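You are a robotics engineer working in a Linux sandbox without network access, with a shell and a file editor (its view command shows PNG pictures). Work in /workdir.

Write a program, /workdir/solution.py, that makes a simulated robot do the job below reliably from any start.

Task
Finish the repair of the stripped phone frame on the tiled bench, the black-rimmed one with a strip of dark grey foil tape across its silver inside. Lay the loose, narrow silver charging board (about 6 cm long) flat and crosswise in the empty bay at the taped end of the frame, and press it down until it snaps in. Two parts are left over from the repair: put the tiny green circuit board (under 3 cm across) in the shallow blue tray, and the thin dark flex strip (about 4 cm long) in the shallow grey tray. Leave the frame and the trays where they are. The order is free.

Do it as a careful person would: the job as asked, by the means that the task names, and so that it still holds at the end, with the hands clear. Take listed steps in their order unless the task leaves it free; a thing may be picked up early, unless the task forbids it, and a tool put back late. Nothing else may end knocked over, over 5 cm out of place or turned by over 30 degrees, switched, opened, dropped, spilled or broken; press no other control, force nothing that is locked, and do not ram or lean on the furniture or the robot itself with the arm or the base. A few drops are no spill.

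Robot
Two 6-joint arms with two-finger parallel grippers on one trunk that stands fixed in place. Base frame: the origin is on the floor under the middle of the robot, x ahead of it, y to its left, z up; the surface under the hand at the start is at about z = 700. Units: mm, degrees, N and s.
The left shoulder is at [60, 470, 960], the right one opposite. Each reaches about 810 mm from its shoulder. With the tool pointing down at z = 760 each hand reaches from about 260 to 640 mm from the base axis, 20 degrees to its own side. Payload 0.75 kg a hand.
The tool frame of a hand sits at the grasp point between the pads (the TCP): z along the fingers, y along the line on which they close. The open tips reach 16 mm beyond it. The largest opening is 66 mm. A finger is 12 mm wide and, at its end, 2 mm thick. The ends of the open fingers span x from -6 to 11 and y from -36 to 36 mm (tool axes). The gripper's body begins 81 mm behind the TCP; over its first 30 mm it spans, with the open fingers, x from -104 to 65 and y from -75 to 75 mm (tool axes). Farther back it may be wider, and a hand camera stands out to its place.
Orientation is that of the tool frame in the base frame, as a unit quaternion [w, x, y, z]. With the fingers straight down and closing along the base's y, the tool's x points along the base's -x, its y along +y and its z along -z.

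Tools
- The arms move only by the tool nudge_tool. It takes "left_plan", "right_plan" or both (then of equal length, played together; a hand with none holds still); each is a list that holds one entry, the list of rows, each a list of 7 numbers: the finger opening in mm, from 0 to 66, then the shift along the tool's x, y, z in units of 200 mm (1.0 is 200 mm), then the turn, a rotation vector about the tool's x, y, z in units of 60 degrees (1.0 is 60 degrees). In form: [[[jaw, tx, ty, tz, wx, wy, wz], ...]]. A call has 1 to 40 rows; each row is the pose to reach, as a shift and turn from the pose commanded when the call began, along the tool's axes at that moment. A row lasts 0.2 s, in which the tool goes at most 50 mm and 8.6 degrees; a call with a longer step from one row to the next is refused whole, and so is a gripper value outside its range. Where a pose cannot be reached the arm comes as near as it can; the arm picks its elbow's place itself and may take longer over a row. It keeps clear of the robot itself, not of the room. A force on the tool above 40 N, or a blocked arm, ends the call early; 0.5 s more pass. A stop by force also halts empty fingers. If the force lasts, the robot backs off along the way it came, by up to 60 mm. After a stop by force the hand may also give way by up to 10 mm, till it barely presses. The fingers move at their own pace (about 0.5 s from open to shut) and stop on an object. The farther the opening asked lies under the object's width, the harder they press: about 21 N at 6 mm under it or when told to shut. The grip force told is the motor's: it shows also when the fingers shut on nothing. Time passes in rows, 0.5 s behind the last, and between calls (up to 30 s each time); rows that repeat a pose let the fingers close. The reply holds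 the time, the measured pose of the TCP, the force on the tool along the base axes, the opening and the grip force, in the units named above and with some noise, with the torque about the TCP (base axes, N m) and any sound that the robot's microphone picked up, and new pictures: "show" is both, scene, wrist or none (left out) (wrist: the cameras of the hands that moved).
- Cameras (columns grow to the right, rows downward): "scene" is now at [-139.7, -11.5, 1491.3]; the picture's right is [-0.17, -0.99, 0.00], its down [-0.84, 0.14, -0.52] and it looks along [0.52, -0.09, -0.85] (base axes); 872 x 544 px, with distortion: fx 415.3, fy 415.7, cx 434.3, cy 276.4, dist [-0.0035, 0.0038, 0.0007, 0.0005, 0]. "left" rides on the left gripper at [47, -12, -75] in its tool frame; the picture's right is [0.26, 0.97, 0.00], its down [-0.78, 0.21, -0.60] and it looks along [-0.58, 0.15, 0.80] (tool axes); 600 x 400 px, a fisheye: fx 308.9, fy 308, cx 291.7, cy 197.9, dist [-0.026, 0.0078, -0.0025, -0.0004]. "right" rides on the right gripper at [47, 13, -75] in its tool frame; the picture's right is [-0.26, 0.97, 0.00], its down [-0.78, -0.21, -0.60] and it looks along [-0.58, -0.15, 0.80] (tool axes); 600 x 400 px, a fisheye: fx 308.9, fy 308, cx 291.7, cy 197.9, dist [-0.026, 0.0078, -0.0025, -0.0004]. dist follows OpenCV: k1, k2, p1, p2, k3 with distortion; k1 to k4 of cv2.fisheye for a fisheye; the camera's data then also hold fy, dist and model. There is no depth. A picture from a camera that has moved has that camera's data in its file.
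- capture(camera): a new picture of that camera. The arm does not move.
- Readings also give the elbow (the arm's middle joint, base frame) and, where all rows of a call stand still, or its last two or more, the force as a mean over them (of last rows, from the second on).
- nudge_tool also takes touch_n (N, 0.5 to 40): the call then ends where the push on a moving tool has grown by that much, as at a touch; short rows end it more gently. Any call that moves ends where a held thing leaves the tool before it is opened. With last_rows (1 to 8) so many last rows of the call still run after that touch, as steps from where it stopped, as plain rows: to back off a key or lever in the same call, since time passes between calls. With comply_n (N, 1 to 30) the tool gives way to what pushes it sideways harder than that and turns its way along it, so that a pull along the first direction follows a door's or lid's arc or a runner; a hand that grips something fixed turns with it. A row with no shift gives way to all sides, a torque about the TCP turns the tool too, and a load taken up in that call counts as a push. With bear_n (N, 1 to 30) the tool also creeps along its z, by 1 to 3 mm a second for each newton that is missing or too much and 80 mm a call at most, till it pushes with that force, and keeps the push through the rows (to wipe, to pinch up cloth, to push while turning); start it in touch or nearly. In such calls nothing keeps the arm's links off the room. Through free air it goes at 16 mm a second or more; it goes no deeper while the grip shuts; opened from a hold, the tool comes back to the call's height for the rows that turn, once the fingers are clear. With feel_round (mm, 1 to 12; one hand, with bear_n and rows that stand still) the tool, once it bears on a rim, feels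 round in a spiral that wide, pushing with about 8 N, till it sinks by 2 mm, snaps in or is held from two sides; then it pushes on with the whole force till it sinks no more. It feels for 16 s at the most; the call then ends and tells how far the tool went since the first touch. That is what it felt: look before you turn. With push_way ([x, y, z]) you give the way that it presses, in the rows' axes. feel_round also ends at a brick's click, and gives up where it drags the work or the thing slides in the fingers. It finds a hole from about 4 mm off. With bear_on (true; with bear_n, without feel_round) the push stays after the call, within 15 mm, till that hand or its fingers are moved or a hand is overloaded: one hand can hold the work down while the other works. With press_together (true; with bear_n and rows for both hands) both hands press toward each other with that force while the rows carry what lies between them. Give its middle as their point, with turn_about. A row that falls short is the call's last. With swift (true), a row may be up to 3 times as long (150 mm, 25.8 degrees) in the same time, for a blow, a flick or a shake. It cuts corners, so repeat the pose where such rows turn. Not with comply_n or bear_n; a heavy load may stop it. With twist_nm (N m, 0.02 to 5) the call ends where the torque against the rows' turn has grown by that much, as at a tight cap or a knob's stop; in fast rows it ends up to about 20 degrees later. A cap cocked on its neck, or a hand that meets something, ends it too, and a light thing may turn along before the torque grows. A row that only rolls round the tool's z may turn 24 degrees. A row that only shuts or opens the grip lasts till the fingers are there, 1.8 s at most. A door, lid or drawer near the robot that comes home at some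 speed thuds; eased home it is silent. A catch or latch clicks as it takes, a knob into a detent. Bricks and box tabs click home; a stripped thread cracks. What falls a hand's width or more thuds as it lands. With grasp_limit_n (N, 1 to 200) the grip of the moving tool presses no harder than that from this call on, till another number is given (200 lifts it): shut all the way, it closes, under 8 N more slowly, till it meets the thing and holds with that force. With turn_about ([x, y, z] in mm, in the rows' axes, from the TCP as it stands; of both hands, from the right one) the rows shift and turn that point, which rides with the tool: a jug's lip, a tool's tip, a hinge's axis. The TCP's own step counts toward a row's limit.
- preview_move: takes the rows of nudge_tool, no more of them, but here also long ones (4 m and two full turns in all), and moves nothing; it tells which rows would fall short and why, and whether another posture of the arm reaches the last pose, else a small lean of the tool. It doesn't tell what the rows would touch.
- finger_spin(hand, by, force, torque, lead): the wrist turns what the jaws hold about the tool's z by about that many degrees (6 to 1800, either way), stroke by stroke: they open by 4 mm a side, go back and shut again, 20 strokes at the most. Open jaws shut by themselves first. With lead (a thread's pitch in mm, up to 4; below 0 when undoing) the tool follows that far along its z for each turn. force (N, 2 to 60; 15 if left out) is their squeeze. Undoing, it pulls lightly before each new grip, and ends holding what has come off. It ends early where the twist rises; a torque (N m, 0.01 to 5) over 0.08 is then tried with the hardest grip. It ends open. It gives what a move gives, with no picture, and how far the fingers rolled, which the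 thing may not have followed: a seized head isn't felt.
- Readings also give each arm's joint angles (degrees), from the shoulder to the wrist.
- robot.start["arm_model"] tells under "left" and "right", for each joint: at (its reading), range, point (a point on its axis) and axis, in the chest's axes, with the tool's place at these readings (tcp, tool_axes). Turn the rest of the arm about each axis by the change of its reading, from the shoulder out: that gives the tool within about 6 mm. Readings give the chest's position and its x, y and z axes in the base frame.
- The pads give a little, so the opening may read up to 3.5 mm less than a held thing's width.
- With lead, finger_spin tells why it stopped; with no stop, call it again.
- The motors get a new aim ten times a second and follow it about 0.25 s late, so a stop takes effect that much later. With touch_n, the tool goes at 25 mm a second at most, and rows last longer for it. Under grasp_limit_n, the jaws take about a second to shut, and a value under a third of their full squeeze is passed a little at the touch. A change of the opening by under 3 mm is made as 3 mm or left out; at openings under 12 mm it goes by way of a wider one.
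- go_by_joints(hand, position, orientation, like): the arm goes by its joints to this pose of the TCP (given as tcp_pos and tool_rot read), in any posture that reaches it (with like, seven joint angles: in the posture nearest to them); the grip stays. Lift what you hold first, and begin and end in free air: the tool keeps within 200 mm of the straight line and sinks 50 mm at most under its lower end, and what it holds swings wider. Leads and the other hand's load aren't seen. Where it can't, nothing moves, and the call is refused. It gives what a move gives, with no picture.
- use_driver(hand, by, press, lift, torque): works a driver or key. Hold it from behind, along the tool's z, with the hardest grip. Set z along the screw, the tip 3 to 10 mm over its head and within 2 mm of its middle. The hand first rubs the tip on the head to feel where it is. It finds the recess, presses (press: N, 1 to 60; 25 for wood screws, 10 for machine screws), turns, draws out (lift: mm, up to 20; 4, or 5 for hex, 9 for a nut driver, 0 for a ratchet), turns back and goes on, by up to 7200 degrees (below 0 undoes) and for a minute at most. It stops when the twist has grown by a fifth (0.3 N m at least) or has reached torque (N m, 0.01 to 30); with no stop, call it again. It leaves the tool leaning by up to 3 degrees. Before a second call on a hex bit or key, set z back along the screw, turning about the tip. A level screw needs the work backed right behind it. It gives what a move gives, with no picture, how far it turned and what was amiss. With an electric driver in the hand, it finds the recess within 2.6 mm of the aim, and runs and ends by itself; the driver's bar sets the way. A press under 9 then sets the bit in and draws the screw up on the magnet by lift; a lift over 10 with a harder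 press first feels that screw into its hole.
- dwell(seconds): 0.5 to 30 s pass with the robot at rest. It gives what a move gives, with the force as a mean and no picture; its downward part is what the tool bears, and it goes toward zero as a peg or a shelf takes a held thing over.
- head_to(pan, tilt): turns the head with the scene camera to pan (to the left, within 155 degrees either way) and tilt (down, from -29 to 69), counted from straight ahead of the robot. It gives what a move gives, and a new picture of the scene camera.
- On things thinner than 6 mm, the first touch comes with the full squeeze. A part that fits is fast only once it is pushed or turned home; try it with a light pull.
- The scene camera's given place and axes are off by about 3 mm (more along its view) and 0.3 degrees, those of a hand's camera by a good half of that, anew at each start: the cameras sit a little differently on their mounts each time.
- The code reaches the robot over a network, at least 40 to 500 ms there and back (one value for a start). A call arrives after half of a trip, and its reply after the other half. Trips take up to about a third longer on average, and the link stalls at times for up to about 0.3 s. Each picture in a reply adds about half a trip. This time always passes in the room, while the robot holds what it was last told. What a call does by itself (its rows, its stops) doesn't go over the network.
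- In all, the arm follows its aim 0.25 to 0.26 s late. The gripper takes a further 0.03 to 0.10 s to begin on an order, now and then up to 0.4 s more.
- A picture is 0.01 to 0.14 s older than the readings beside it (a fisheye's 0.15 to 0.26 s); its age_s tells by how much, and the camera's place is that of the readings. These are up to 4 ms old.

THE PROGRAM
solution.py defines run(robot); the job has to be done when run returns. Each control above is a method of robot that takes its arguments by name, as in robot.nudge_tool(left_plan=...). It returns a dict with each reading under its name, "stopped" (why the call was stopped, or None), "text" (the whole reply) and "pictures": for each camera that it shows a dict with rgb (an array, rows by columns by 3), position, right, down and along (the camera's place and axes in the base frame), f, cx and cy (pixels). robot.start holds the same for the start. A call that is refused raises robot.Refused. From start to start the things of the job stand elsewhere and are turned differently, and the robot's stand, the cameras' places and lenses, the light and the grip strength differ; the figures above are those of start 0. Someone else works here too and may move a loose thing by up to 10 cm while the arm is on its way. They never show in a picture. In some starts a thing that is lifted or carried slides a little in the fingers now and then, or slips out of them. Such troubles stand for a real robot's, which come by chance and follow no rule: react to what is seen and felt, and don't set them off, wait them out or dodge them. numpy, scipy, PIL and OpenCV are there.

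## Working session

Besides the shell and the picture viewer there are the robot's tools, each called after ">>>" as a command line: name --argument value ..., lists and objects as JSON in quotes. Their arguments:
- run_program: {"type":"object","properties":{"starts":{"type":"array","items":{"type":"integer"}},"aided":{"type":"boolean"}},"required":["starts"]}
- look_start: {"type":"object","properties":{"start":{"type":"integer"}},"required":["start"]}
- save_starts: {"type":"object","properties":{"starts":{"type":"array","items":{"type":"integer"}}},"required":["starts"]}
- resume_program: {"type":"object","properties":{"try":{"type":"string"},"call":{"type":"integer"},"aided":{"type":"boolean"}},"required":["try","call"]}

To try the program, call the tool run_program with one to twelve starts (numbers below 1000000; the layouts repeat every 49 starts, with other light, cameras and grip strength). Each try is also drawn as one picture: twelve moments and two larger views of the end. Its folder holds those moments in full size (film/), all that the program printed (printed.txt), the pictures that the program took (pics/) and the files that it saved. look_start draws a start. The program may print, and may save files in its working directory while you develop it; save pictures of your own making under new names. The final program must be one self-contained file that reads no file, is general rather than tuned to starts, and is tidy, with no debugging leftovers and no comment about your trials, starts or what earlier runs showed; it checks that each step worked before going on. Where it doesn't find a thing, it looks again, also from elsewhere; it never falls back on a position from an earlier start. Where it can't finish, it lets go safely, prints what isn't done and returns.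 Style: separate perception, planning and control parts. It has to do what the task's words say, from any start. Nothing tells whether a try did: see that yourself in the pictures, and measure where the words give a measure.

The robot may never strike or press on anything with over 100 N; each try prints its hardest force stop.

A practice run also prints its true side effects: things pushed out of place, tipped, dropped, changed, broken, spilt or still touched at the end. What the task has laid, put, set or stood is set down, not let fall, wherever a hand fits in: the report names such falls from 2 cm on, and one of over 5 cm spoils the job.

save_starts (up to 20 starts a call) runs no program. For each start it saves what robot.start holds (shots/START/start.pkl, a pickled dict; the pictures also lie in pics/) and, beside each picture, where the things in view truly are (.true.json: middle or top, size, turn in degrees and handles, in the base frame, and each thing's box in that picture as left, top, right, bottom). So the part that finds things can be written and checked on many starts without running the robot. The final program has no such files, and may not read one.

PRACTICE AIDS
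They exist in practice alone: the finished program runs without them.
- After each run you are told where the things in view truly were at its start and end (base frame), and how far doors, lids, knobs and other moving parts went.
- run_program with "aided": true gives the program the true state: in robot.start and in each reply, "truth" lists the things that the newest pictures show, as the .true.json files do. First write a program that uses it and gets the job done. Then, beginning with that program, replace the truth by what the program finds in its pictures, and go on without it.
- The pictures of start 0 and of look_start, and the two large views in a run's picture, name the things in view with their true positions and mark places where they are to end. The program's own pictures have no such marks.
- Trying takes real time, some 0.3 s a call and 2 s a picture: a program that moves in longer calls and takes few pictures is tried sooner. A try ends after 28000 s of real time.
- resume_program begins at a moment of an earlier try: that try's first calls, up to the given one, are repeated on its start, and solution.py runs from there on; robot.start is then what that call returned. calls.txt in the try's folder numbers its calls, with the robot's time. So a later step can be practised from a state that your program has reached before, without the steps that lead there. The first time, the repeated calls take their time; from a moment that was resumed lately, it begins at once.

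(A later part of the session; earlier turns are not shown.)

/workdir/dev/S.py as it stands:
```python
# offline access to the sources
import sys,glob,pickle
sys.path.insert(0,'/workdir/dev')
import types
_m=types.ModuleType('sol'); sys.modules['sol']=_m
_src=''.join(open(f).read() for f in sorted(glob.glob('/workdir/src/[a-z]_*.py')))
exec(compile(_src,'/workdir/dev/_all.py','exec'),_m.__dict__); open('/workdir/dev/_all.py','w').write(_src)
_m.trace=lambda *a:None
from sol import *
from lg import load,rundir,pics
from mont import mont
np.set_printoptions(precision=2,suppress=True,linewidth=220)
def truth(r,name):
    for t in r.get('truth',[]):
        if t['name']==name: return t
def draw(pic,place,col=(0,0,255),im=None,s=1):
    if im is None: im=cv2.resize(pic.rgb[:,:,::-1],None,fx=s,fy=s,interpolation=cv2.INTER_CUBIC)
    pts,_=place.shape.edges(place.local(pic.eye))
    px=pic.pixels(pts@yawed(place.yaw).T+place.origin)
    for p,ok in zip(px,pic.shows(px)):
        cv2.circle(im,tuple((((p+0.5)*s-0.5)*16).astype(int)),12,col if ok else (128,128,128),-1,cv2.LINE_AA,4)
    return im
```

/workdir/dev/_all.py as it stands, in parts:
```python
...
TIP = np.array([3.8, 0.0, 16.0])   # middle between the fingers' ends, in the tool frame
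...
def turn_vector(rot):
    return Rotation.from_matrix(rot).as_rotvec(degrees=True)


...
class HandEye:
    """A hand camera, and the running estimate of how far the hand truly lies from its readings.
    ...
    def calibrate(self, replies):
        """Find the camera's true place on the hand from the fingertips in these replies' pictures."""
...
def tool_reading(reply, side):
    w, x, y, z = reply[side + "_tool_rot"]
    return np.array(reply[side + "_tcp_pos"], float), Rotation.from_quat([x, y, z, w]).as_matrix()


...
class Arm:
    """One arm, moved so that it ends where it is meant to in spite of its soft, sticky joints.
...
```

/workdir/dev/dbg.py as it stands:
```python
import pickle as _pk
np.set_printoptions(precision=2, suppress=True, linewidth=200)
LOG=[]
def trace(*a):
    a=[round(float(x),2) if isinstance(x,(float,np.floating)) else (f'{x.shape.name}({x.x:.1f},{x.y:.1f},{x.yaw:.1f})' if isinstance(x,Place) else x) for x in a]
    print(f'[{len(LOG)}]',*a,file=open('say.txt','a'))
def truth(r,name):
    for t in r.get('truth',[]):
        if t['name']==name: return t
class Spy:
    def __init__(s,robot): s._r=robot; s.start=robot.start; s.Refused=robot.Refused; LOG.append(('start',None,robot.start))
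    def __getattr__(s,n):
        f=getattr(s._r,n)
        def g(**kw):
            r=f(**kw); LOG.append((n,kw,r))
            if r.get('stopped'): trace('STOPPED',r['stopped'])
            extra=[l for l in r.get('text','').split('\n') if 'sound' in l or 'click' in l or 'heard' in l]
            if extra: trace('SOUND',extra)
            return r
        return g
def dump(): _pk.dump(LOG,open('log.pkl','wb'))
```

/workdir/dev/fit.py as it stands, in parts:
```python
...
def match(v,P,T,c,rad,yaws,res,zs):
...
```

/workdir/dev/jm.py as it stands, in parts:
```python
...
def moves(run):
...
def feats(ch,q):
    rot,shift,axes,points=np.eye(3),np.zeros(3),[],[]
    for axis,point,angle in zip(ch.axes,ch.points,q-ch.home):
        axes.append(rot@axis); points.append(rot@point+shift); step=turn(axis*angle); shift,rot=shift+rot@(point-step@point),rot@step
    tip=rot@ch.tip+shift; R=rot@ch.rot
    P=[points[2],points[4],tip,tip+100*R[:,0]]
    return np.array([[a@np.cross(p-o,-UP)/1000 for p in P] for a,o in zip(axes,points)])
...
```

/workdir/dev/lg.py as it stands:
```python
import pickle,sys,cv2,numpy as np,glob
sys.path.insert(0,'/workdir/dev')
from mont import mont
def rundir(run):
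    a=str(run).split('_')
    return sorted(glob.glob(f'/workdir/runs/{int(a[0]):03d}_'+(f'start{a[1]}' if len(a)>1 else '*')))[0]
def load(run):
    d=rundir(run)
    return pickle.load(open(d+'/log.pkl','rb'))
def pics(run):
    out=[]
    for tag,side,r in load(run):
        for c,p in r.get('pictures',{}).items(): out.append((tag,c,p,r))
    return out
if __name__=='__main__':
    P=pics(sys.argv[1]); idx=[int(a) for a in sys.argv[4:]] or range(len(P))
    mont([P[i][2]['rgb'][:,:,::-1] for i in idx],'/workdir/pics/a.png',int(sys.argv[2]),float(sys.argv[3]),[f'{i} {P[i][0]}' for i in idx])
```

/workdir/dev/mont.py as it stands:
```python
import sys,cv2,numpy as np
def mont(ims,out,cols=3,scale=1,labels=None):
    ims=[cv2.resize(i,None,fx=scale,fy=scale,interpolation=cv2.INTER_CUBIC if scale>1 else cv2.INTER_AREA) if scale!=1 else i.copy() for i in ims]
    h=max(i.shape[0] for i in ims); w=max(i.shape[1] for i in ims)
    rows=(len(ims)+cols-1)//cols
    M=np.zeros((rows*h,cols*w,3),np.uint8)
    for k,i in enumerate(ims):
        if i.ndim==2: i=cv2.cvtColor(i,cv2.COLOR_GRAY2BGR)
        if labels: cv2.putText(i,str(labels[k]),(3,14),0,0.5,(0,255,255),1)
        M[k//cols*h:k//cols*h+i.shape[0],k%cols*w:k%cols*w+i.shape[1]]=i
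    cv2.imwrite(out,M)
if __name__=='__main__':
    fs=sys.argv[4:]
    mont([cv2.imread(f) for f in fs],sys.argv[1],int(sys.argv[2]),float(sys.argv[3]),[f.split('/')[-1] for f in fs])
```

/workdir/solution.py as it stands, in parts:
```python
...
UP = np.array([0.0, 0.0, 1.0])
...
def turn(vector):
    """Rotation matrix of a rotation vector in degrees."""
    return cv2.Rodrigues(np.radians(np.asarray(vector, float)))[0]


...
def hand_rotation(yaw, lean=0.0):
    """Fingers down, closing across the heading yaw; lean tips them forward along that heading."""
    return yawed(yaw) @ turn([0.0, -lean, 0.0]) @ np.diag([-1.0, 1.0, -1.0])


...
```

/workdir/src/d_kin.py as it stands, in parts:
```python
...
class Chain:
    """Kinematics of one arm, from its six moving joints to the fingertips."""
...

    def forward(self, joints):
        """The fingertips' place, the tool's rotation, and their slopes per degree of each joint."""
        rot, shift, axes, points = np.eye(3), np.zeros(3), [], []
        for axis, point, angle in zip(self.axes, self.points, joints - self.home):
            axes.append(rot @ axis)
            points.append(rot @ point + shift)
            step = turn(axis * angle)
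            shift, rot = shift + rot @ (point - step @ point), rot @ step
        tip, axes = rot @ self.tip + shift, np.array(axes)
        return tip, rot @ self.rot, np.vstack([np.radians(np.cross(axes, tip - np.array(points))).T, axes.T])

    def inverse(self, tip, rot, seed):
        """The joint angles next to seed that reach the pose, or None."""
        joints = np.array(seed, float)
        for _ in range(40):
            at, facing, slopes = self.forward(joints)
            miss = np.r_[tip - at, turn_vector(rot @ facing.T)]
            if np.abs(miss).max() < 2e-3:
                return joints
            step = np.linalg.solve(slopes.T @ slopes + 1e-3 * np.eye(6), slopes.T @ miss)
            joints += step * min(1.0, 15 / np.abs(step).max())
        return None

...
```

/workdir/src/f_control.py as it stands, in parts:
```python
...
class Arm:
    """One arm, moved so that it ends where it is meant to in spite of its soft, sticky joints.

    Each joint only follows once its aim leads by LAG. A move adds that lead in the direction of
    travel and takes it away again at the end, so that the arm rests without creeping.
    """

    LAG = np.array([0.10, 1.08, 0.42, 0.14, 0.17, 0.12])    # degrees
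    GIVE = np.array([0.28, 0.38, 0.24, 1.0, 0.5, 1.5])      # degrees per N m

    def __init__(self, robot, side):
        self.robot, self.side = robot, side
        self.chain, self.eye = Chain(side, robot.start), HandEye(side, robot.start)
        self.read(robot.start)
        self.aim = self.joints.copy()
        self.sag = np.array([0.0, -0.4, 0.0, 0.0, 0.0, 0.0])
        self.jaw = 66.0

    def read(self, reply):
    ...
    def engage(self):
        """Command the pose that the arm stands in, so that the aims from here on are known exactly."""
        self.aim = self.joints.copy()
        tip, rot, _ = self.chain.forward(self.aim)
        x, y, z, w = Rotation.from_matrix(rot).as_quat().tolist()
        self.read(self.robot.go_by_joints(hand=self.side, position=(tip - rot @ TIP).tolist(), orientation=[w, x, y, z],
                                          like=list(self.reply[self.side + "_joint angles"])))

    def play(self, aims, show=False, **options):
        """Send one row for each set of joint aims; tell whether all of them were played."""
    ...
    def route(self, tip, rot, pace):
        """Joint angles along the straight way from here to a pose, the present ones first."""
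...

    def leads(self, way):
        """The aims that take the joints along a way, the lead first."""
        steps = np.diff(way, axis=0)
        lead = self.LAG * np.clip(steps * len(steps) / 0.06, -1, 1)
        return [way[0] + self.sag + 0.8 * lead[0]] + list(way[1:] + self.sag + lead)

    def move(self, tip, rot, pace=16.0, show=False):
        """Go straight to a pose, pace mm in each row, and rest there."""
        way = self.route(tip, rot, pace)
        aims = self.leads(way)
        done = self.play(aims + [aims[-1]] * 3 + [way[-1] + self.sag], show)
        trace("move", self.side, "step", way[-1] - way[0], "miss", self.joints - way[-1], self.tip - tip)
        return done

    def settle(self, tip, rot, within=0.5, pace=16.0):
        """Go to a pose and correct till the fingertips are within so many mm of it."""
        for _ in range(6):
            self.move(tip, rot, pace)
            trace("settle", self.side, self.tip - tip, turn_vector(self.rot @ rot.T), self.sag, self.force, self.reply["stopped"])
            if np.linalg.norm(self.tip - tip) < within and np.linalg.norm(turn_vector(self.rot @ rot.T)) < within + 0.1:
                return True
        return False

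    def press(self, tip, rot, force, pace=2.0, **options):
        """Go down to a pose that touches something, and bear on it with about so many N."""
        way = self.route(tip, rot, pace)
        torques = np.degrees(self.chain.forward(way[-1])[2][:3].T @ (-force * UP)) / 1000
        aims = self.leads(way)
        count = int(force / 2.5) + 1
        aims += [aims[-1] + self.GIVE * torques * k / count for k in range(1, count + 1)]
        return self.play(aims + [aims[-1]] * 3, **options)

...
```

```bash
cd /workdir; cat > dev/t.py <<'E'
from jm import *
M=[m for r in ('9_15','9_4') for m in moves(r) if len(m['A'])>6]
LAG=Arm.LAG
for j in range(6):
  for cols,sc in {0:[([],[])],1:[([1],[]),([1],[1]),([0,1,2],[1]),([1,2],[1])],2:[([1],[]),([2],[]),([1,2],[1])],3:[([2],[]),([2,3],[])],4:[([2],[]),([2,3],[])],5:[([],[])]}[j]:
    X=[];Y=[]
    for m in M:
        s=(m['A'][-2][j]-m['A'][-1][j])/LAG[j]
        if abs(s)<0.9 or np.sign(m['A'][-2][j]-m['A'][-8][j])!=np.sign(s) or abs(m['q1'][j]-m['q0'][j])<0.6: continue
        f=feats(m['ch'],m['q1'])[j]; s=np.sign(s)
        X.append([s,1,*f[cols],*(s*f[sc])]); Y.append(m['q1'][j]-m['A'][-2][j])
    X,Y=np.array(X),np.array(Y); w=np.ones(len(Y))
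    for _ in range(10):
        c=np.linalg.lstsq(X*w[:,None],Y*w,rcond=None)[0]; res=Y-X@c; w=1/np.sqrt(1+(res/0.25)**2)
    print(j,cols,sc,len(Y),c,'mad-sd',(1.48*np.median(abs(res))).round(3),'sd',res.std().round(3))
E
python3 dev/t.py
```

```text
0 [] [] 74 [-0.12 -0.01] mad-sd 0.096 sd 0.099
1 [1] [] 79 [-1.15  0.13  2.77] mad-sd 0.171 sd 0.157
1 [1] [1] 79 [-0.47  0.17  2.73 -1.49] mad-sd 0.113 sd 0.132
1 [0, 1, 2] [1] 79 [-0.44  0.07  1.05  0.69  1.77 -1.49] mad-sd 0.109 sd 0.125
1 [1, 2] [1] 79 [-0.45  0.07  1.19  1.8  -1.46] mad-sd 0.112 sd 0.127
2 [1] [] 85 [-0.38 -0.06  1.46] mad-sd 0.158 sd 0.2
2 [2] [] 85 [-0.4   0.03  1.1 ] mad-sd 0.196 sd 0.201
2 [1, 2] [1] 85 [-0.27 -0.06  1.62 -0.18 -0.47] mad-sd 0.163 sd 0.2
3 [2] [] 49 [-0.11  0.04  2.33] mad-sd 0.126 sd 0.157
3 [2, 3] [] 49 [-0.1   0.01  2.81 -0.77] mad-sd 0.127 sd 0.153
4 [2] [] 82 [-0.11  0.01  0.74] mad-sd 0.179 sd 0.165
4 [2, 3] [] 82 [-0.11 -0.    0.99 -0.36] mad-sd 0.162 sd 0.164
5 [] [] 85 [-0.15 -0.02] mad-sd 0.204 sd 0.218
```

```bash
cd /workdir; python3 - <<'E'
s=open('src/d_kin.py').read()
old=s[s.index("    def forward(self, joints):"):s.index("    def inverse(self")]
new='''    def links(self, joints):
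        """Each joint's axis and a point on it, the fingertips' place and the tool's rotation."""
        rot, shift, axes, points = np.eye(3), np.zeros(3), [], []
        for axis, point, angle in zip(self.axes, self.points, joints - self.home):
            axes.append(rot @ axis)
            points.append(rot @ point + shift)
            step = turn(axis * angle)
            shift, rot = shift + rot @ (point - step @ point), rot @ step
        return np.array(axes), np.array(points), rot @ self.tip + shift, rot @ self.rot

    def forward(self, joints):
        """The fingertips' place, the tool's rotation, and their slopes per degree of each joint."""
        axes, points, tip, rot = self.links(joints)
        return tip, rot, np.vstack([np.radians(np.cross(axes, tip - points)).T, axes.T])

    def softness(self, joints):
        """How far each joint sags from its aim under the arm's weight, and how far it lags by friction."""
        axes, points, tip, _ = self.links(joints)
        wrist, hand = (np.cross(end - points, -UP / 1000) for end in (points[4], tip))
        wrist, hand = (axes * wrist).sum(1), (axes * hand).sum(1)
        sag = wrist * [0, 1.33, 1.25, 0, 0, 0] + hand * [0, 1.8, 0, 2.5, 0.9, 0]
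        return sag, np.abs(wrist) * [0, 1.46, 0.47, 0, 0, 0] + [0.12, 0.45, 0.28, 0.10, 0.11, 0.15]

'''
s=s.replace(old,new); open('src/d_kin.py','w').write(s)
s=open('src/f_control.py').read()
old=s[s.index("    def leads(self, way):"):s.index("    def settle(self")]
new='''    def leads(self, way):
        """The aims that take the joints along a way, the lead first."""
        steps = np.diff(way, axis=0)
        sense = np.clip(steps * len(steps) / 0.06, -1, 1)
        aims = []
        for joints, share in zip(way, [0.8 * sense[0], *sense]):
            sag, lag = self.chain.softness(joints)
            aims.append(joints - sag + share * lag)
        return aims

    def resting(self, joints):
        return joints - self.chain.softness(joints)[0]

    def move(self, tip, rot, pace=16.0, show=False):
        """Go straight to a pose, pace mm in each row, and rest there."""
        way = self.route(tip, rot, pace)
        aims = self.leads(way)
        done = self.play(aims + [aims[-1]] * 3 + [self.resting(way[-1])], show)
        trace("move", self.side, "step", way[-1] - way[0], "miss", self.joints - way[-1], self.tip - tip)
        return done

'''
s=s.replace(old,new).replace("    LAG = np.array([0.10, 1.08, 0.42, 0.14, 0.17, 0.12])    # degrees\n","").replace("        self.sag = np.array([0.0, -0.4, 0.0, 0.0, 0.0, 0.0])\n","")
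open('src/f_control.py','w').write(s)
E
cat > dev/e3.py <<'E'
def run(robot):
    robot=Spy(robot)
    try: main(robot)
    finally: dump()
def main(robot):
    A=Arm(robot,'right'); A.engage()
    p=np.array([400,-100,780.]); A.move(p,hand_rotation(0))
    sag,lag=A.chain.softness(A.joints); trace(sag,lag)
    for sgn in (1,-1):
        q0=A.joints.copy()
        for f in np.arange(0.4,3.01,0.2):
            lead=np.minimum(f*lag,lag+(f-1)*0.3) if f>1 else f*lag
            A.play([q0-sag+sgn*lead]*3); trace('stair',sgn,f,'over',lead-lag,'moved',sgn*(A.joints-q0),np.array(A.reply['right_joint angles'])[Chain.MOVING],A.reply['right_elbow'])
        A.play([A.resting(A.joints)]*3); trace('relaxed',sgn*(A.joints-q0))
    for f in (0.6,0.9,-0.6,-0.9):
        q0=A.joints.copy(); A.play([q0-sag+f*lag])
        for k in range(5):
            A.read(robot.dwell(seconds=3)); trace('hold',f,A.joints-q0,A.reply['right_elbow'],A.read_tip)
        A.play([A.resting(A.joints)]*3)
    for k in range(6):
        A.move(p+20*UP,hand_rotation(0)); A.move(p,hand_rotation(0),pace=5)
E
cat src/a_* src/b_* src/c_* src/d_* src/f_* dev/dbg.py dev/e3.py > solution.py
```

```text
(no output)
```

>>> run_program --starts '[15]'

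```text
start 15: the program ran to its end; ended at 166 s after 72 calls; force stops 0; side effects: none; picture: runs/010_start15/film.png
truly, at the start (base frame, mm): stripped phone frame middle [381.0, -30.0, 703.0], turned 8.0 degrees; small circuit board middle [320.0, 182.0, 701.0], turned 50.0 degrees; board tray top [474.0, 194.0, 702.0], turned -85.0 degrees; black flex strip middle [375.0, -238.0, 701.0], turned -36.0 degrees; scrap tray top [436.0, -359.0, 702.0], turned 166.0 degrees; grey scrap tray middle [436.0, -359.0, 712.0], turned 166.0 degrees; blue board tray middle [474.0, 194.0, 712.0], turned -85.0 degrees; charging board middle [370.0, 30.0, 702.0], turned -90.0 degrees; foil tape tail middle [341.0, -15.0, 702.0], turned to 0.2 degrees (shut 0.0, open 100.0); foil tape tail middle [343.0, -31.0, 702.0], turned to -0.2 degrees (shut 0.0, open 100.0); gold phone back cover middle [809.0, -318.0, 961.0], turned -147.0 degrees; foil tape strip middle [346.0, -51.0, 702.0], turned 8.0 degrees; dark phone frame middle [821.0, -342.0, 955.0], turned -152.0 degrees; empty red can middle [566.0, 354.0, 768.0], turned -132.0 degrees; narrow charger lead tip middle [593.0, -543.0, 703.0], turned 179.0 degrees; wide charger lead tip middle [659.0, -518.0, 703.0], turned 135.0 degrees
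truly, at the end (base frame, mm): stripped phone frame middle [381.0, -30.0, 703.0], turned 8.0 degrees; small circuit board middle [320.0, 182.0, 701.0], turned 50.0 degrees; board tray top [474.0, 194.0, 702.0], turned -85.0 degrees; black flex strip middle [375.0, -238.0, 701.0], turned -36.0 degrees; scrap tray top [436.0, -359.0, 702.0], turned 166.0 degrees; foil tape strip middle [346.0, -51.0, 702.0], turned 8.0 degrees; near board catch middle [323.0, -70.0, 703.0], slid to -0.0 (shut 0.0, open 1.0); foil tape tail middle [343.0, -31.0, 702.0], turned to -0.2 degrees (shut 0.0, open 100.0); foil tape tail middle [341.0, -15.0, 702.0], turned to 0.2 degrees (shut 0.0, open 100.0); far board catch middle [315.0, -7.0, 703.0], slid to -0.0 (shut 0.0, open 1.0); charging board middle [370.0, 30.0, 702.0], turned -90.0 degrees; blue board tray middle [474.0, 194.0, 712.0], turned -85.0 degrees; grey scrap tray middle [436.0, -359.0, 712.0], turned 166.0 degrees; empty red can middle [566.0, 354.0, 768.0], turned -132.0 degrees; white backlight panel middle [667.0, 226.0, 713.0], turned -128.0 degrees; small ivory phone shell middle [679.0, 201.0, 709.0], turned -95.0 degrees
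truly, parts that move: foil tape tail turns from 0 (shut) to 100 (open) degrees: 0.2 at the start, 0.2 to 0.2 on the way, 0.2 at the end; foil tape tail turns from 0 (shut) to 100 (open) degrees: -0.2 at the start, -0.2 to -0.2 on the way, -0.2 at the end; near board catch slides from 0 (shut) to 1 (open) mm: -0 at the start, -0 to -0 on the way, -0 at the end; far board catch slides from 0 (shut) to 1 (open) mm: -0 at the start, -0 to -0 on the way, -0 at the end
```

```bash
cd /workdir; cat runs/010_start15/say.txt | cut -c1-220
```

```text
[3] move right step [ 27.04  17.81  -1.94  -0.05 -17.07  27.16] miss [-0.07 -0.06 -0.17  0.18  0.06 -0.04] [0.7  0.77 1.3 ]
[3] [ 0.    1.58  0.33 -0.01 -0.    0.  ] [0.12 1.19 0.4  0.1  0.11 0.15]
[4] stair 1 0.4 over [-0.07 -0.71 -0.24 -0.06 -0.07 -0.09] moved [0.02 0.09 0.08 0.01 0.16 0.01] [47.  41.8 77.7  0.2 60.6 47. ] [227.0, -291.0, 1143.9]
[5] stair 1 0.6 over [-0.05 -0.48 -0.16 -0.04 -0.04 -0.06] moved [0.02 0.11 0.03 0.01 0.19 0.01] [47.  41.8 77.7  0.2 60.6 47. ] [227.0, -291.0, 1143.9]
[6] stair 1 0.8 over [-0.02 -0.24 -0.08 -0.02 -0.02 -0.03] moved [-0.01  0.06  0.21  0.1  -0.19 -0.05] [47.  41.8 77.8  0.3 60.4 47. ] [227.0, -291.0, 1143.9]
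[7] stair 1 1.0 over [0. 0. 0. 0. 0. 0.] moved [ 0.01  0.1   0.16  0.29 -0.03 -0.02] [47.1 41.8 77.9  0.5 60.4 47.1] [227.0, -291.0, 1143.9]
[8] stair 1 1.2 over [0.02 0.06 0.06 0.02 0.02 0.03] moved [-0.01  0.12  0.28  0.39 -0.08  0.03] [47.1 41.9 77.9  0.5 60.4 47.1] [227.0, -291.0, 1143.9]
[9] stair 1 1.4 over [0.05 0.12 0.12 0.04 0.04 0.06] moved [ 0.05  0.16  0.53  0.3  -0.29  0.13] [47.1 41.9 78.2  0.5 60.2 47.1] [227.0, -291.0, 1143.9]
[10] stair 1 1.6 over [0.07 0.18 0.18 0.06 0.07 0.09] moved [ 0.21  0.09  0.68  0.22 -0.13  0.33] [47.2 41.9 78.2  0.5 60.5 47.3] [226.0, -289.9, 1144.0]
[11] stair 1 1.8 over [0.1  0.24 0.24 0.08 0.09 0.12] moved [0.2  0.19 0.57 0.22 0.05 0.31] [47.2 41.9 78.3  0.5 60.5 47.3] [226.1, -290.0, 1143.0]
[12] stair 1 2.0 over [0.12 0.3  0.3  0.1  0.11 0.15] moved [ 0.18  0.21  0.68  0.22 -0.09  0.3 ] [47.2 41.9 78.3  0.5 60.4 47.3] [226.1, -290.0, 1143.0]
[13] stair 1 2.2 over [0.14 0.36 0.36 0.12 0.13 0.18] moved [0.17 0.4  0.72 0.25 0.16 0.38] [47.2 42.1 78.4  0.5 60.7 47.3] [227.0, -290.0, 1143.2]
[14] stair 1 2.4 over [0.17 0.42 0.42 0.14 0.15 0.21] moved [0.13 0.46 0.63 0.34 0.27 0.19] [47.2 42.1 78.4  0.5 60.7 47.3] [227.0, -290.0, 1142.0]
[15] stair 1 2.6 over [0.19 0.48 0.48 0.16 0.18 0.24] moved [0.15 0.47 0.69 0.34 0.21 0.21] [47.2 42.2 78.4  0.5 60.7 47.3] [227.0, -290.0, 1142.0]
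[16] stair 1 2.8 over [0.22 0.54 0.54 0.18 0.2  0.27] moved [0.16 0.46 0.76 0.34 0.14 0.22] [47.2 42.2 78.4  0.5 60.6 47.3] [227.0, -290.0, 1142.0]
[17] stair 1 3.0 over [0.24 0.6  0.6  0.2  0.22 0.3 ] moved [0.19 0.77 0.76 0.28 0.41 0.28] [47.2 42.5 78.4  0.5 60.9 47.3] [227.2, -289.0, 1141.1]
[18] relaxed [0.2  0.78 0.69 0.28 0.63 0.28]
[19] stair -1 0.4 over [-0.07 -0.71 -0.24 -0.06 -0.07 -0.09] moved [ 0.01  0.02  0.03  0.1   0.03 -0.04] [47.2 42.5 78.4  0.4 61.  47.3] [227.2, -289.0, 1141.1]
[20] stair -1 0.6 over [-0.05 -0.48 -0.16 -0.04 -0.04 -0.06] moved [ 0.06  0.09  0.04  0.19  0.03 -0.04] [47.1 42.4 78.3  0.4 61.  47.2] [227.7, -289.0, 1140.8]
[21] stair -1 0.8 over [-0.02 -0.24 -0.08 -0.02 -0.02 -0.03] moved [ 0.15  0.14  0.06  0.11  0.03 -0.02] [47.1 42.4 78.2  0.4 61.1 47.2] [227.8, -290.1, 1141.0]
[22] stair -1 1.0 over [0. 0. 0. 0. 0. 0.] moved [0.17 0.24 0.21 0.04 0.35 0.15] [47.1 42.4 78.   0.4 60.9 47.2] [228.1, -289.9, 1141.9]
[23] stair -1 1.2 over [0.02 0.06 0.06 0.02 0.02 0.03] moved [0.15 0.19 0.44 0.03 0.01 0.13] [47.1 42.3 77.9  0.4 61.  47.2] [228.1, -289.9, 1141.9]
[24] stair -1 1.4 over [0.05 0.12 0.12 0.04 0.04 0.06] moved [ 0.17  0.32  0.55  0.14  0.18 -0.01] [47.  42.2 77.9  0.4 60.8 47.2] [227.1, -289.8, 1142.2]
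[25] stair -1 1.6 over [0.07 0.18 0.18 0.06 0.07 0.09] moved [0.2  0.42 0.49 0.06 0.39 0.16] [47.  42.1 77.9  0.4 60.7 47.2] [227.1, -291.1, 1142.9]
[26] stair -1 1.8 over [0.1  0.24 0.24 0.08 0.09 0.12] moved [0.21 0.47 0.5  0.06 0.32 0.18] [47.  42.  77.9  0.4 60.7 47.2] [227.1, -291.1, 1142.9]
[27] stair -1 2.0 over [0.12 0.3  0.3  0.1  0.11 0.15] moved [0.22 0.53 0.54 0.15 0.14 0.14] [47.  42.  77.8  0.4 60.9 47.2] [227.1, -291.1, 1142.9]
[28] stair -1 2.2 over [0.14 0.36 0.36 0.12 0.13 0.18] moved [ 0.23  0.55  0.79  0.15 -0.13  0.15] [47.  41.9 77.6  0.4 61.2 47.2] [227.1, -291.1, 1142.9]
[29] stair -1 2.4 over [0.17 0.42 0.42 0.14 0.15 0.21] moved [ 0.29  0.63  0.78  0.35 -0.04  0.23] [47.  41.9 77.5  0.1 61.2 47.1] [227.0, -291.0, 1144.0]
[30] stair -1 2.6 over [0.19 0.48 0.48 0.16 0.18 0.24] moved [0.31 0.7  0.71 0.08 0.2  0.27] [46.9 41.9 77.5  0.5 61.  46.9] [227.0, -291.0, 1144.0]
[31] stair -1 2.8 over [0.22 0.54 0.54 0.18 0.2  0.27] moved [0.37 0.71 0.84 0.27 0.06 0.35] [46.9 41.8 77.5  0.2 61.  46.9] [227.0, -291.9, 1144.0]
[32] stair -1 3.0 over [0.24 0.6  0.6  0.2  0.22 0.3 ] moved [0.34 0.75 0.88 0.27 0.14 0.32] [46.9 41.8 77.5  0.2 61.  46.9] [227.0, -291.9, 1144.0]
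[33] relaxed [0.35 0.77 0.91 0.18 0.18 0.37]
[35] hold 0.6 [ 0.   -0.03  0.49  0.   -0.46  0.  ] [227.0, -291.9, 1144.0] [ 400.34 -101.05  780.22]
[36] hold 0.6 [ 0.01  0.04  0.48  0.01 -0.35  0.01] [227.0, -291.9, 1144.0] [ 399.9  -101.38  779.72]
[37] hold 0.6 [ 0.02  0.05  0.45  0.01 -0.34  0.01] [227.0, -291.9, 1144.0] [ 399.9  -101.28  779.72]
[38] hold 0.6 [ 0.03  0.04  0.47  0.01 -0.35  0.02] [227.0, -291.9, 1144.0] [ 399.8  -101.28  779.72]
[39] hold 0.6 [-0.    0.09  0.38  0.1  -0.23 -0.06] [227.0, -291.9, 1144.0] [ 399.77 -101.28  779.73]
[42] hold 0.9 [ 0.08  0.05  0.17  0.1  -0.14  0.15] [227.0, -290.9, 1144.1] [ 398.54 -101.08  778.54]
[43] hold 0.9 [ 0.06  0.05  0.3   0.19 -0.2   0.08] [227.0, -291.0, 1143.1] [ 398.01 -101.48  777.95]
[44] hold 0.9 [ 0.05  0.11  0.29  0.2  -0.09  0.06] [227.0, -291.0, 1143.1] [ 397.68 -101.91  777.45]
[45] hold 0.9 [ 0.09  0.15  0.32  0.11 -0.07  0.15] [227.0, -291.0, 1143.1] [ 397.38 -102.14  776.95]
[46] hold 0.9 [ 0.09  0.24  0.29  0.21 -0.05  0.1 ] [227.0, -291.0, 1143.1] [ 397.04 -102.04  776.36]
[49] hold -0.6 [-0.07 -0.08 -0.23  0.08  0.06  0.01] [227.0, -291.0, 1143.1] [ 398.51 -101.27  778.15]
[50] hold -0.6 [-0.04 -0.21 -0.23 -0.02 -0.04 -0.03] [226.9, -291.0, 1143.9] [ 399.17 -100.74  779.33]
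[51] hold -0.6 [-0.09 -0.2  -0.39  0.07  0.02 -0.12] [227.1, -291.9, 1144.0] [ 399.77 -100.31  779.93]
[52] hold -0.6 [-0.1  -0.32 -0.33  0.06 -0.08 -0.01] [227.1, -291.9, 1144.0] [ 400.1  -100.07  780.72]
[53] hold -0.6 [-0.14 -0.34 -0.42  0.15 -0.05 -0.1 ] [226.9, -291.9, 1145.1] [400.5  -99.74 781.32]
[56] hold -0.9 [-0.13 -0.25 -0.17  0.07 -0.15 -0.16] [226.9, -292.9, 1145.0] [403.1  -98.31 784.6 ]
[57] hold -0.9 [-0.16 -0.34 -0.3   0.07 -0.09 -0.19] [227.2, -293.2, 1145.8] [403.93 -97.88 786.  ]
[58] hold -0.9 [-0.19 -0.47 -0.22  0.06 -0.2  -0.22] [227.2, -293.2, 1145.8] [404.37 -97.85 786.79]
[59] hold -0.9 [-0.17 -0.55 -0.33 -0.04 -0.09 -0.03] [226.1, -294.1, 1146.0] [404.8  -97.54 787.98]
[60] hold -0.9 [-0.15 -0.55 -0.45 -0.04  0.03 -0.01] [226.0, -293.9, 1147.0] [404.9  -97.24 788.58]
[62] move right step [ 0.46 -1.27 -0.02 -0.7   2.44  0.22] miss [-0.17  0.03 -0.05  0.28  0.1  -0.18] [ 0.34 -0.46  0.02]
[63] move right step [ 0.17  1.91  0.68 -0.27 -2.66  0.18] miss [ 0.03 -0.26  0.09 -0.1  -0.07  0.2 ] [0.36 0.34 1.88]
[64] move right step [-0.03 -1.68 -0.72  0.1   2.63 -0.2 ] miss [-0.01 -0.21  0.33  0.08 -0.37  0.07] [-0.17  0.07  0.29]
[65] move right step [ 0.01  2.15  0.29 -0.08 -2.2  -0.07] miss [-0.05  0.05 -0.03  0.11  0.38  0.01] [-0.9  -1.06 -0.28]
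[66] move right step [ 0.05 -1.99 -0.59 -0.11  2.18 -0.01] miss [-0.05 -0.    0.07 -0.09  0.02  0.11] [ 0.2  -0.82 -0.3 ]
[67] move right step [ 0.05  1.94  0.56  0.09 -2.58 -0.11] miss [ 0.    0.01  0.    0.09 -0.1  -0.04] [ 0.    0.43 -0.1 ]
[68] move right step [-0.   -1.95 -0.62 -0.09  2.66  0.05] miss [-0.02 -0.17  0.26  0.08 -0.33 -0.06] [0.03 0.16 0.29]
[69] move right step [ 0.02  2.11  0.36 -0.08 -2.23  0.06] miss [-0.04 -0.03  0.02 -0.    0.01 -0.04] [ 0.2 -0.3  0.2]
[70] move right step [ 0.04 -1.91 -0.65 -0.    2.55  0.04] miss [ 0.01 -0.17 -0.04 -0.01 -0.11  0.01] [0.76 0.86 1.69]
[71] move right step [-0.01  2.11  0.67  0.01 -2.45 -0.02] miss [-0.02  0.06 -0.04  0.1   0.05 -0.06] [-0.23  0.   -0.39]
[72] move right step [ 0.02 -2.01 -0.59 -0.1   2.51  0.07] miss [-0.01 -0.08 -0.   -0.09  0.    0.04] [ 0.43 -0.1   0.69]
[73] move right step [ 0.01  2.02  0.62  0.1  -2.57 -0.04] miss [-0.04 -0.06 -0.09  0.09  0.06 -0.08] [0.4  0.33 0.9 ]
```

```bash
cd /workdir; cat > dev/t.py <<'E'
from jm import *
M=moves('10')
for m in M[1:34]:
    ch=m['ch']; tcp,rot=tool_reading(m['r'],'right'); at,ar,_=ch.forward(m['A'][-1])
    print(m['i'],tcp+rot@TIP,turn_vector(rot@hand_rotation(0).T),'cmd',at,turn_vector(ar@hand_rotation(0).T),m['r']['right_force'],m['r']['right_moment'])
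print(M[5]['r']['text'])
E
python3 dev/t.py
```

```text
4 [ 399.64 -100.09  780.22] [ 0.    0.23 -0.11] cmd [403.14 -95.75 791.81] [ 1.15 -0.8  -0.15] [-4.5, -5.7, -1.7] [0.2, -0.3, 0.03]
5 [399.74 -99.99 780.22] [ 0.    0.23 -0.11] cmd [402.06 -96.5  789.33] [ 0.92 -0.56 -0.16] [4.7, 4.5, 1.2] [-0.34, 0.21, 0.04]
6 [399.97 -99.63 779.81] [ 0.23  0.11 -0.11] cmd [400.97 -97.26 786.86] [ 0.68 -0.31 -0.18] [6.9, 7.3, 3.4] [-0.29, 0.18, 0.05]
7 [399.1  -99.42 779.72] [ 0.23  0.34 -0.23] cmd [399.87 -98.04 784.4 ] [ 0.44 -0.07 -0.2 ] [-2.8, -3.5, 2.7] [0.19, -0.32, 0.01]
8 [398.57 -99.71 779.03] [ 0.23  0.46 -0.34] cmd [399.23 -98.32 783.6 ] [ 0.35  0.04 -0.21] [4.0, 4.5, 3.2] [-0.27, 0.14, 0.02]
9 [ 397.77 -100.24  777.53] [ 0.11  0.46 -0.34] cmd [398.59 -98.61 782.81] [ 0.26  0.15 -0.23] [5.1, 5.5, 3.9] [-0.32, 0.19, 0.01]
10 [ 396.04 -100.51  777.44] [-0.11  0.57 -0.34] cmd [397.94 -98.89 782.01] [ 0.16  0.26 -0.24] [-1.9, -1.0, 2.5] [0.08, -0.2, 0.01]
11 [ 395.91 -100.74  777.15] [-0.23  0.69 -0.34] cmd [397.3  -99.18 781.22] [ 0.07  0.37 -0.26] [3.4, 3.7, 3.3] [-0.27, 0.17, 0.0]
12 [ 395.81 -101.04  776.45] [-0.23  0.69 -0.34] cmd [396.65 -99.47 780.43] [-0.02  0.48 -0.28] [5.0, 4.9, 3.6] [-0.31, 0.23, 0.05]
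13 [ 394.61 -102.43  774.57] [-0.57  1.03 -0.46] cmd [396.   -99.76 779.64] [-0.11  0.59 -0.29] [-5.9, -7.1, 2.2] [0.27, -0.24, 0.0]
14 [ 394.58 -102.44  774.48] [-0.57  1.15 -0.34] cmd [ 395.36 -100.06  778.85] [-0.21  0.7  -0.31] [-6.7, -5.5, 2.6] [0.22, -0.2, 0.0]
15 [ 394.38 -102.44  774.18] [-0.57  1.15 -0.34] cmd [ 394.71 -100.35  778.06] [-0.3   0.8  -0.33] [1.3, 0.2, 4.2] [-0.07, 0.06, 0.0]
16 [ 394.18 -102.54  773.88] [-0.57  1.15 -0.34] cmd [ 394.06 -100.64  777.28] [-0.39  0.91 -0.34] [2.9, 2.9, 5.2] [-0.22, 0.23, 0.05]
17 [ 392.78 -103.96  771.31] [-1.03  1.49 -0.34] cmd [ 393.41 -100.94  776.5 ] [-0.49  1.02 -0.36] [-8.0, -8.9, 2.8] [0.25, -0.23, 0.03]
18 [ 392.45 -104.19  771.52] [-1.15  1.6  -0.34] cmd [397.49 -98.83 786.32] [ 0.35  0.23 -0.34] [-2.0, -3.0, -1.5] [0.03, 0.01, -0.02]
19 [ 392.98 -104.19  771.81] [-1.15  1.49 -0.34] cmd [399.4  -97.47 791.6 ] [ 0.74 -0.17 -0.31] [-4.2, -5.2, -4.0] [0.21, -0.06, -0.03]
20 [ 393.72 -104.5   772.4 ] [-1.15  1.37 -0.34] cmd [400.48 -96.72 794.07] [ 0.98 -0.41 -0.29] [3.7, 3.8, -4.7] [-0.31, 0.2, -0.01]
21 [ 394.32 -104.56  773.  ] [-1.03  1.37 -0.46] cmd [401.55 -95.98 796.54] [ 1.21 -0.66 -0.27] [-5.4, -4.2, -6.8] [0.21, -0.29, 0.02]
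22 [ 396.01 -102.74  774.47] [-0.57  1.03 -0.34] cmd [402.6  -95.25 799.02] [ 1.45 -0.9  -0.26] [3.7, 5.0, -7.0] [0.17, -0.31, -0.01]
23 [ 395.88 -102.57  775.08] [-0.69  1.15 -0.34] cmd [403.23 -94.99 799.84] [ 1.54 -1.01 -0.24] [-0.2, 1.3, -7.6] [0.2, -0.33, 0.0]
24 [ 397.48 -101.7   776.66] [-0.46  0.8  -0.46] cmd [403.86 -94.73 800.66] [ 1.63 -1.12 -0.23] [12.4, 12.9, -5.9] [-0.21, 0.26, -0.03]
25 [ 397.91 -101.14  777.25] [-0.23  0.69 -0.34] cmd [404.49 -94.47 801.48] [ 1.73 -1.23 -0.21] [7.4, 8.9, -6.1] [-0.05, 0.09, -0.07]
26 [ 398.01 -101.24  777.75] [-0.23  0.69 -0.34] cmd [405.11 -94.21 802.3 ] [ 1.82 -1.34 -0.2 ] [0.3, 1.1, -7.1] [0.29, -0.22, -0.05]
27 [ 398.11 -101.67  778.45] [-0.34  0.69 -0.34] cmd [405.74 -93.95 803.12] [ 1.91 -1.45 -0.18] [-3.0, -2.1, -7.9] [0.28, -0.23, -0.05]
28 [ 398.61 -101.27  779.75] [-0.34  0.69 -0.34] cmd [406.36 -93.7  803.94] [ 2.   -1.56 -0.16] [-5.5, -4.3, -7.7] [0.3, -0.22, 0.01]
29 [ 399.77 -101.68  780.43] [-0.34  0.46 -0.23] cmd [406.99 -93.44 804.77] [ 2.09 -1.67 -0.15] [5.1, 4.9, -6.5] [-0.15, 0.26, -0.09]
30 [ 399.77 -100.68  780.73] [ 0.    0.46 -0.34] cmd [407.61 -93.19 805.6 ] [ 2.18 -1.78 -0.13] [9.0, 10.9, -5.4] [-0.3, 0.2, 0.03]
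31 [ 400.8  -101.22  781.42] [-0.11  0.34 -0.23] cmd [408.23 -92.94 806.43] [ 2.27 -1.9  -0.12] [1.7, 0.1, -7.3] [0.09, -0.01, -0.02]
32 [ 401.14 -100.58  781.92] [ 0.    0.23 -0.23] cmd [408.85 -92.69 807.26] [ 2.36 -2.01 -0.1 ] [1.3, 1.1, -8.2] [0.23, -0.1, 0.0]
33 [ 401.24 -100.15  782.22] [ 0.11  0.23 -0.23] cmd [405.72 -95.66 797.38] [ 1.4  -1.06 -0.23] [3.7, 2.8, -1.9] [0.13, -0.04, -0.02]
34 [ 400.97 -100.25  781.21] [ 0.11  0.11 -0.23] cmd [402.59 -97.44 790.24] [ 0.8  -0.33 -0.28] [7.2, 9.1, 1.7] [-0.29, 0.2, 0.02]
40 [ 399.77 -101.28  779.73] [ 0.    0.46 -0.23] cmd [404.39 -96.32 795.11] [ 1.39 -0.83 -0.23] [0.6, 2.3, -0.7] [0.03, 0.03, -0.01]
41 [ 399.47 -100.71  779.73] [ 0.23  0.46 -0.34] cmd [399.51 -99.7  784.05] [ 0.33  0.27 -0.3 ] [2.8, 1.2, 3.1] [0.02, -0.14, 0.06]
time: 13.5
left_tcp_pos: [393.5, 141.2, 946.5]
left_tool_rot: [-0.005, 0.0, 1.0, 0.003]
left_force: [-0.5, 0.0, 0.4]
left_mean force: [-0.72, 0.02, -0.05]
left_moment: [0.04, -0.01, 0.03]
left_finger_gap: 66.0
left_finger_force: 0.0
left_joint angles: [44.5, 24.2, 0.0, 77.9, 0.2, 78.6, 44.4]
left_elbow: [186.9, 346.2, 1208.9]
right_tcp_pos: [402.5, -99.8, 795.0]
right_tool_rot: [-0.004, 0.003, 1.0, 0.002]
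right_force: [4.0, 4.5, 3.2]
right_mean force: [5.21, 5.16, 3.71]
right_moment: [-0.27, 0.14, 0.02]
right_finger_gap: 66.0
right_finger_force: 0.1
right_joint angles: [47.1, 41.9, 0.0, 77.9, 0.5, 60.4, 47.1]
right_elbow: [227.0, -291.0, 1143.9]
right joints allow a turn about the tool's z of: [120.0, -220.0]
chest position: [-0.2, -0.1, 960.1]
chest axes: [[1.0, 0.0, 0.0], [0.0, 1.0, 0.0], [0.0, 0.0, 1.0]]
head pan, tilt: [-10.3, 47.4]
```

```bash
cd /workdir; cat > dev/e3.py <<'E'
def run(robot):
    robot=Spy(robot)
    try: main(robot)
    finally: dump()
def fine(A,tip,rot,share,rows,grow,relax=True):
    boost=np.full(6,share); last=np.zeros(6); out=[]
    for k in range(7):
        miss=np.r_[tip-A.tip,turn_vector(rot@A.rot.T)]
        out.append(miss)
        J=A.chain.forward(A.joints)[2]; W=np.array([1,1,1,.8,.8,.8])
        dq=np.linalg.solve((J*W[:,None]).T@(J*W[:,None])+0.3*np.eye(6),(J*W[:,None]).T@(miss*W))
        boost=np.where((dq*last>0)&(np.abs(dq)>0.6*np.abs(last)),boost+grow,np.where(dq*last>0,boost,share)); last=dq
        q=A.joints+dq; sag,lag=A.chain.softness(q)
        A.play([q-sag+lag*boost*np.clip(dq/0.06,-1,1)]*rows+[q-sag]*relax)
    out.append(np.r_[tip-A.tip,turn_vector(rot@A.rot.T)])
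    return np.array(out)
def main(robot):
    A=Arm(robot,'right'); A.engage(); rng=np.random.default_rng(0)
    for p,yaw in (([400,-100,780.],0),([330,-230,760.],50)):
        p=np.array(p); A.move(p,hand_rotation(yaw))
        for v in ((0.85,10,0.0),(0.8,4,0.1),(0.65,20,0.0),(0.7,10,0.08)):
            E=np.array([fine(A,p+rng.uniform(-1.5,1.5,3),hand_rotation(yaw),*v) for _ in range(4)])
            trace('VAR',v,'xy',np.sqrt((E[...,:2]**2).sum(-1).mean(0)),'z',np.sqrt((E[...,2]**2).mean(0)),'rot',np.sqrt((E[:,3:,3:]**2).mean((0,1))))
E
cat src/a_* src/b_* src/c_* src/d_* src/f_* dev/dbg.py dev/e3.py > solution.py
```

```text
(no output)
```

>>> run_program --starts '[15]' --aided true

```text
start 15: the program ran to its end; ended at 738 s after 227 calls; force stops 0; side effects: none; picture: runs/011_start15/film.png
truly, at the start (base frame, mm): stripped phone frame middle [381.0, -30.0, 703.0], turned 8.0 degrees; small circuit board middle [320.0, 182.0, 701.0], turned 50.0 degrees; board tray top [474.0, 194.0, 702.0], turned -85.0 degrees; black flex strip middle [375.0, -238.0, 701.0], turned -36.0 degrees; scrap tray top [436.0, -359.0, 702.0], turned 166.0 degrees; grey scrap tray middle [436.0, -359.0, 712.0], turned 166.0 degrees; blue board tray middle [474.0, 194.0, 712.0], turned -85.0 degrees; charging board middle [370.0, 30.0, 702.0], turned -90.0 degrees; foil tape tail middle [341.0, -15.0, 702.0], turned to 0.2 degrees (shut 0.0, open 100.0); foil tape tail middle [343.0, -31.0, 702.0], turned to -0.2 degrees (shut 0.0, open 100.0); gold phone back cover middle [809.0, -318.0, 961.0], turned -147.0 degrees; foil tape strip middle [346.0, -51.0, 702.0], turned 8.0 degrees; dark phone frame middle [821.0, -342.0, 955.0], turned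 -152.0 degrees; empty red can middle [566.0, 354.0, 768.0], turned -132.0 degrees; narrow charger lead tip middle [593.0, -543.0, 703.0], turned 179.0 degrees; wide charger lead tip middle [659.0, -518.0, 703.0], turned 135.0 degrees
truly, at the end (base frame, mm): stripped phone frame middle [381.0, -30.0, 703.0], turned 8.0 degrees; small circuit board middle [320.0, 182.0, 701.0], turned 50.0 degrees; board tray top [474.0, 194.0, 702.0], turned -85.0 degrees; black flex strip middle [375.0, -238.0, 701.0], turned -36.0 degrees; scrap tray top [436.0, -359.0, 702.0], turned 166.0 degrees; grey scrap tray middle [436.0, -359.0, 712.0], turned 166.0 degrees; foil tape strip middle [346.0, -51.0, 702.0], turned 8.0 degrees; foil tape tail middle [343.0, -31.0, 702.0], turned to -0.2 degrees (shut 0.0, open 100.0); foil tape tail middle [341.0, -15.0, 702.0], turned to 0.2 degrees (shut 0.0, open 100.0); blue board tray middle [474.0, 194.0, 712.0], turned -85.0 degrees; charging board middle [370.0, 30.0, 702.0], turned -90.0 degrees; empty red can middle [566.0, 354.0, 768.0], turned -132.0 degrees; white backlight panel middle [667.0, 226.0, 713.0], turned -128.0 degrees; small ivory phone shell middle [679.0, 201.0, 709.0], turned -95.0 degrees; half-peeled display middle [692.0, 254.0, 712.0], turned -122.0 degrees; white tablet back cover middle [681.0, 272.0, 707.0], turned -89.0 degrees
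truly, parts that move: foil tape tail turns from 0 (shut) to 100 (open) degrees: 0.2 at the start, 0.2 to 0.2 on the way, 0.2 at the end; foil tape tail turns from 0 (shut) to 100 (open) degrees: -0.2 at the start, -0.2 to -0.2 on the way, -0.2 at the end
```

```bash
cd /workdir; cat runs/011_start15/say.txt | cut -c1-220
```

```text
[3] move right step [ 27.01  17.83  -1.99   0.1  -16.98  27.09] miss [ 0.01 -0.11 -0.    0.01  0.28  0.01] [-0.53 -0.43  1.01]
[31] VAR (0.85, 10, 0.0) xy [1.57 1.62 1.13 0.89 1.15 0.75 0.33 0.58] z [2.2  1.88 1.16 1.09 1.34 0.84 0.92 0.89] rot [0.21 0.12 0.11]
[59] VAR (0.8, 4, 0.1) xy [2.4  1.2  0.81 0.9  0.73 1.   0.43 0.55] z [1.73 1.34 1.16 0.92 0.83 1.06 0.68 0.82] rot [0.18 0.2  0.12]
[87] VAR (0.65, 20, 0.0) xy [1.57 1.02 0.78 0.68 1.28 1.33 1.   0.69] z [1.63 1.45 1.48 1.23 1.04 1.6  0.93 0.78] rot [0.15 0.19 0.15]
[115] VAR (0.7, 10, 0.08) xy [1.06 1.09 0.78 0.75 0.6  0.59 0.54 1.06] z [0.92 1.22 0.8  0.83 0.64 0.74 0.53 0.73] rot [0.17 0.13 0.06]
[116] move right step [ -5.24 -17.61  39.29   0.06 -21.43 -55.26] miss [-0.1   0.   -0.34 -0.1   0.12 -0.07] [2.22 0.81 1.09]
[144] VAR (0.85, 10, 0.0) xy [2.41 1.13 0.84 0.24 0.33 0.32 0.7  0.72] z [1.63 1.11 0.73 0.66 0.61 0.35 0.34 0.37] rot [0.19 0.13 0.12]
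[172] VAR (0.8, 4, 0.1) xy [1.7  1.15 0.64 0.7  0.61 0.83 0.65 0.68] z [1.47 1.07 0.88 0.38 0.33 0.64 0.54 0.4 ] rot [0.15 0.14 0.11]
[200] VAR (0.65, 20, 0.0) xy [1.47 0.71 0.82 0.43 0.74 0.72 0.49 0.49] z [1.17 1.19 1.14 0.58 0.48 0.34 0.28 0.4 ] rot [0.08 0.14 0.1 ]
[228] VAR (0.7, 10, 0.08) xy [1.87 0.72 0.61 0.51 0.58 0.77 0.51 0.6 ] z [1.99 1.21 0.53 0.44 0.27 0.34 0.19 0.29] rot [0.12 0.11 0.1 ]
```

```bash
cd /workdir; python3 - <<'E'
s=open('src/f_control.py').read()
old=s[s.index("    def settle(self"):s.index("    def press(self")]
new='''    def settle(self, tip, rot, within=0.6, height=0.8, tries=10):
        """Edge to a nearby pose till the fingertips are within so many mm of it, sideways and in height."""
        weights = np.array([1.0, 1.0, 1.0, 0.8, 0.8, 0.8])
        share, last = np.full(6, 0.75), np.zeros(6)
        for attempt in range(tries + 1):
            miss = np.r_[tip - self.tip, turn_vector(rot @ self.rot.T)]
            close = np.hypot(*miss[:2]) < within and abs(miss[2]) < height and np.abs(miss[3:]).max() < within + 0.2
            if close or attempt == tries:
                trace("settled", self.side, attempt, miss)
                return close
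            slopes = self.chain.forward(self.joints)[2] * weights[:, None]
            step = np.linalg.solve(slopes.T @ slopes + 0.3 * np.eye(6), slopes.T @ (miss * weights))
            stuck = np.abs(step) > 0.6 * np.abs(last)
            share, last = np.where(step * last > 0, np.minimum(share + 0.1 * stuck, 1.2), 0.75), step
            sag, lag = self.chain.softness(self.joints + step)
            rest = self.joints + step - sag
            if not self.play([rest + share * lag * np.clip(step / 0.06, -1, 1)] * 6 + [rest]):
                return False

'''
open('src/f_control.py','w').write(s.replace(old,new))
E
cat > dev/views.py <<'E'
from S import *
import re
def views(run):
    L=load(run); st=L[0][2]; E={}; out=[]
    for side in ('left','right'):
        E[side]=HandEye(side,st); rs=[r for n,k,r in L[1:] if side in r.get('pictures',{}) and k and side+'_plan' in k][:2]
        if rs: E[side].calibrate(rs)
    for l in open(rundir(run)+'/say.txt'):
        m=re.match(r'\[(\d+)\] VIEW (.*) (\S+) (\S+)',l)
        if m:
            n,k,r=L[int(m[1])-1]; side='left' if 'left_plan' in k else 'right'
            out.append(dict(name=m[2],side=side,eye=E[side],r=r,yaw=float(m[3]),lean=float(m[4]),t=truth(r,m[2]),run=run))
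    return out
if __name__=='__main__':
    V=views('9_15'); ims=[]
    for v in V:
        if v['name'] in('stripped phone frame','charging board') and (v['yaw'],v['lean']) in ((0,0),(90,0),(-90,0)): ims.append(v['r']['pictures'][v['side']]['rgb'][:260,100:500,::-1])
    mont(ims,'pics/a.png',3,1.6)
E
python3 dev/views.py
```

```text
(no output)
```

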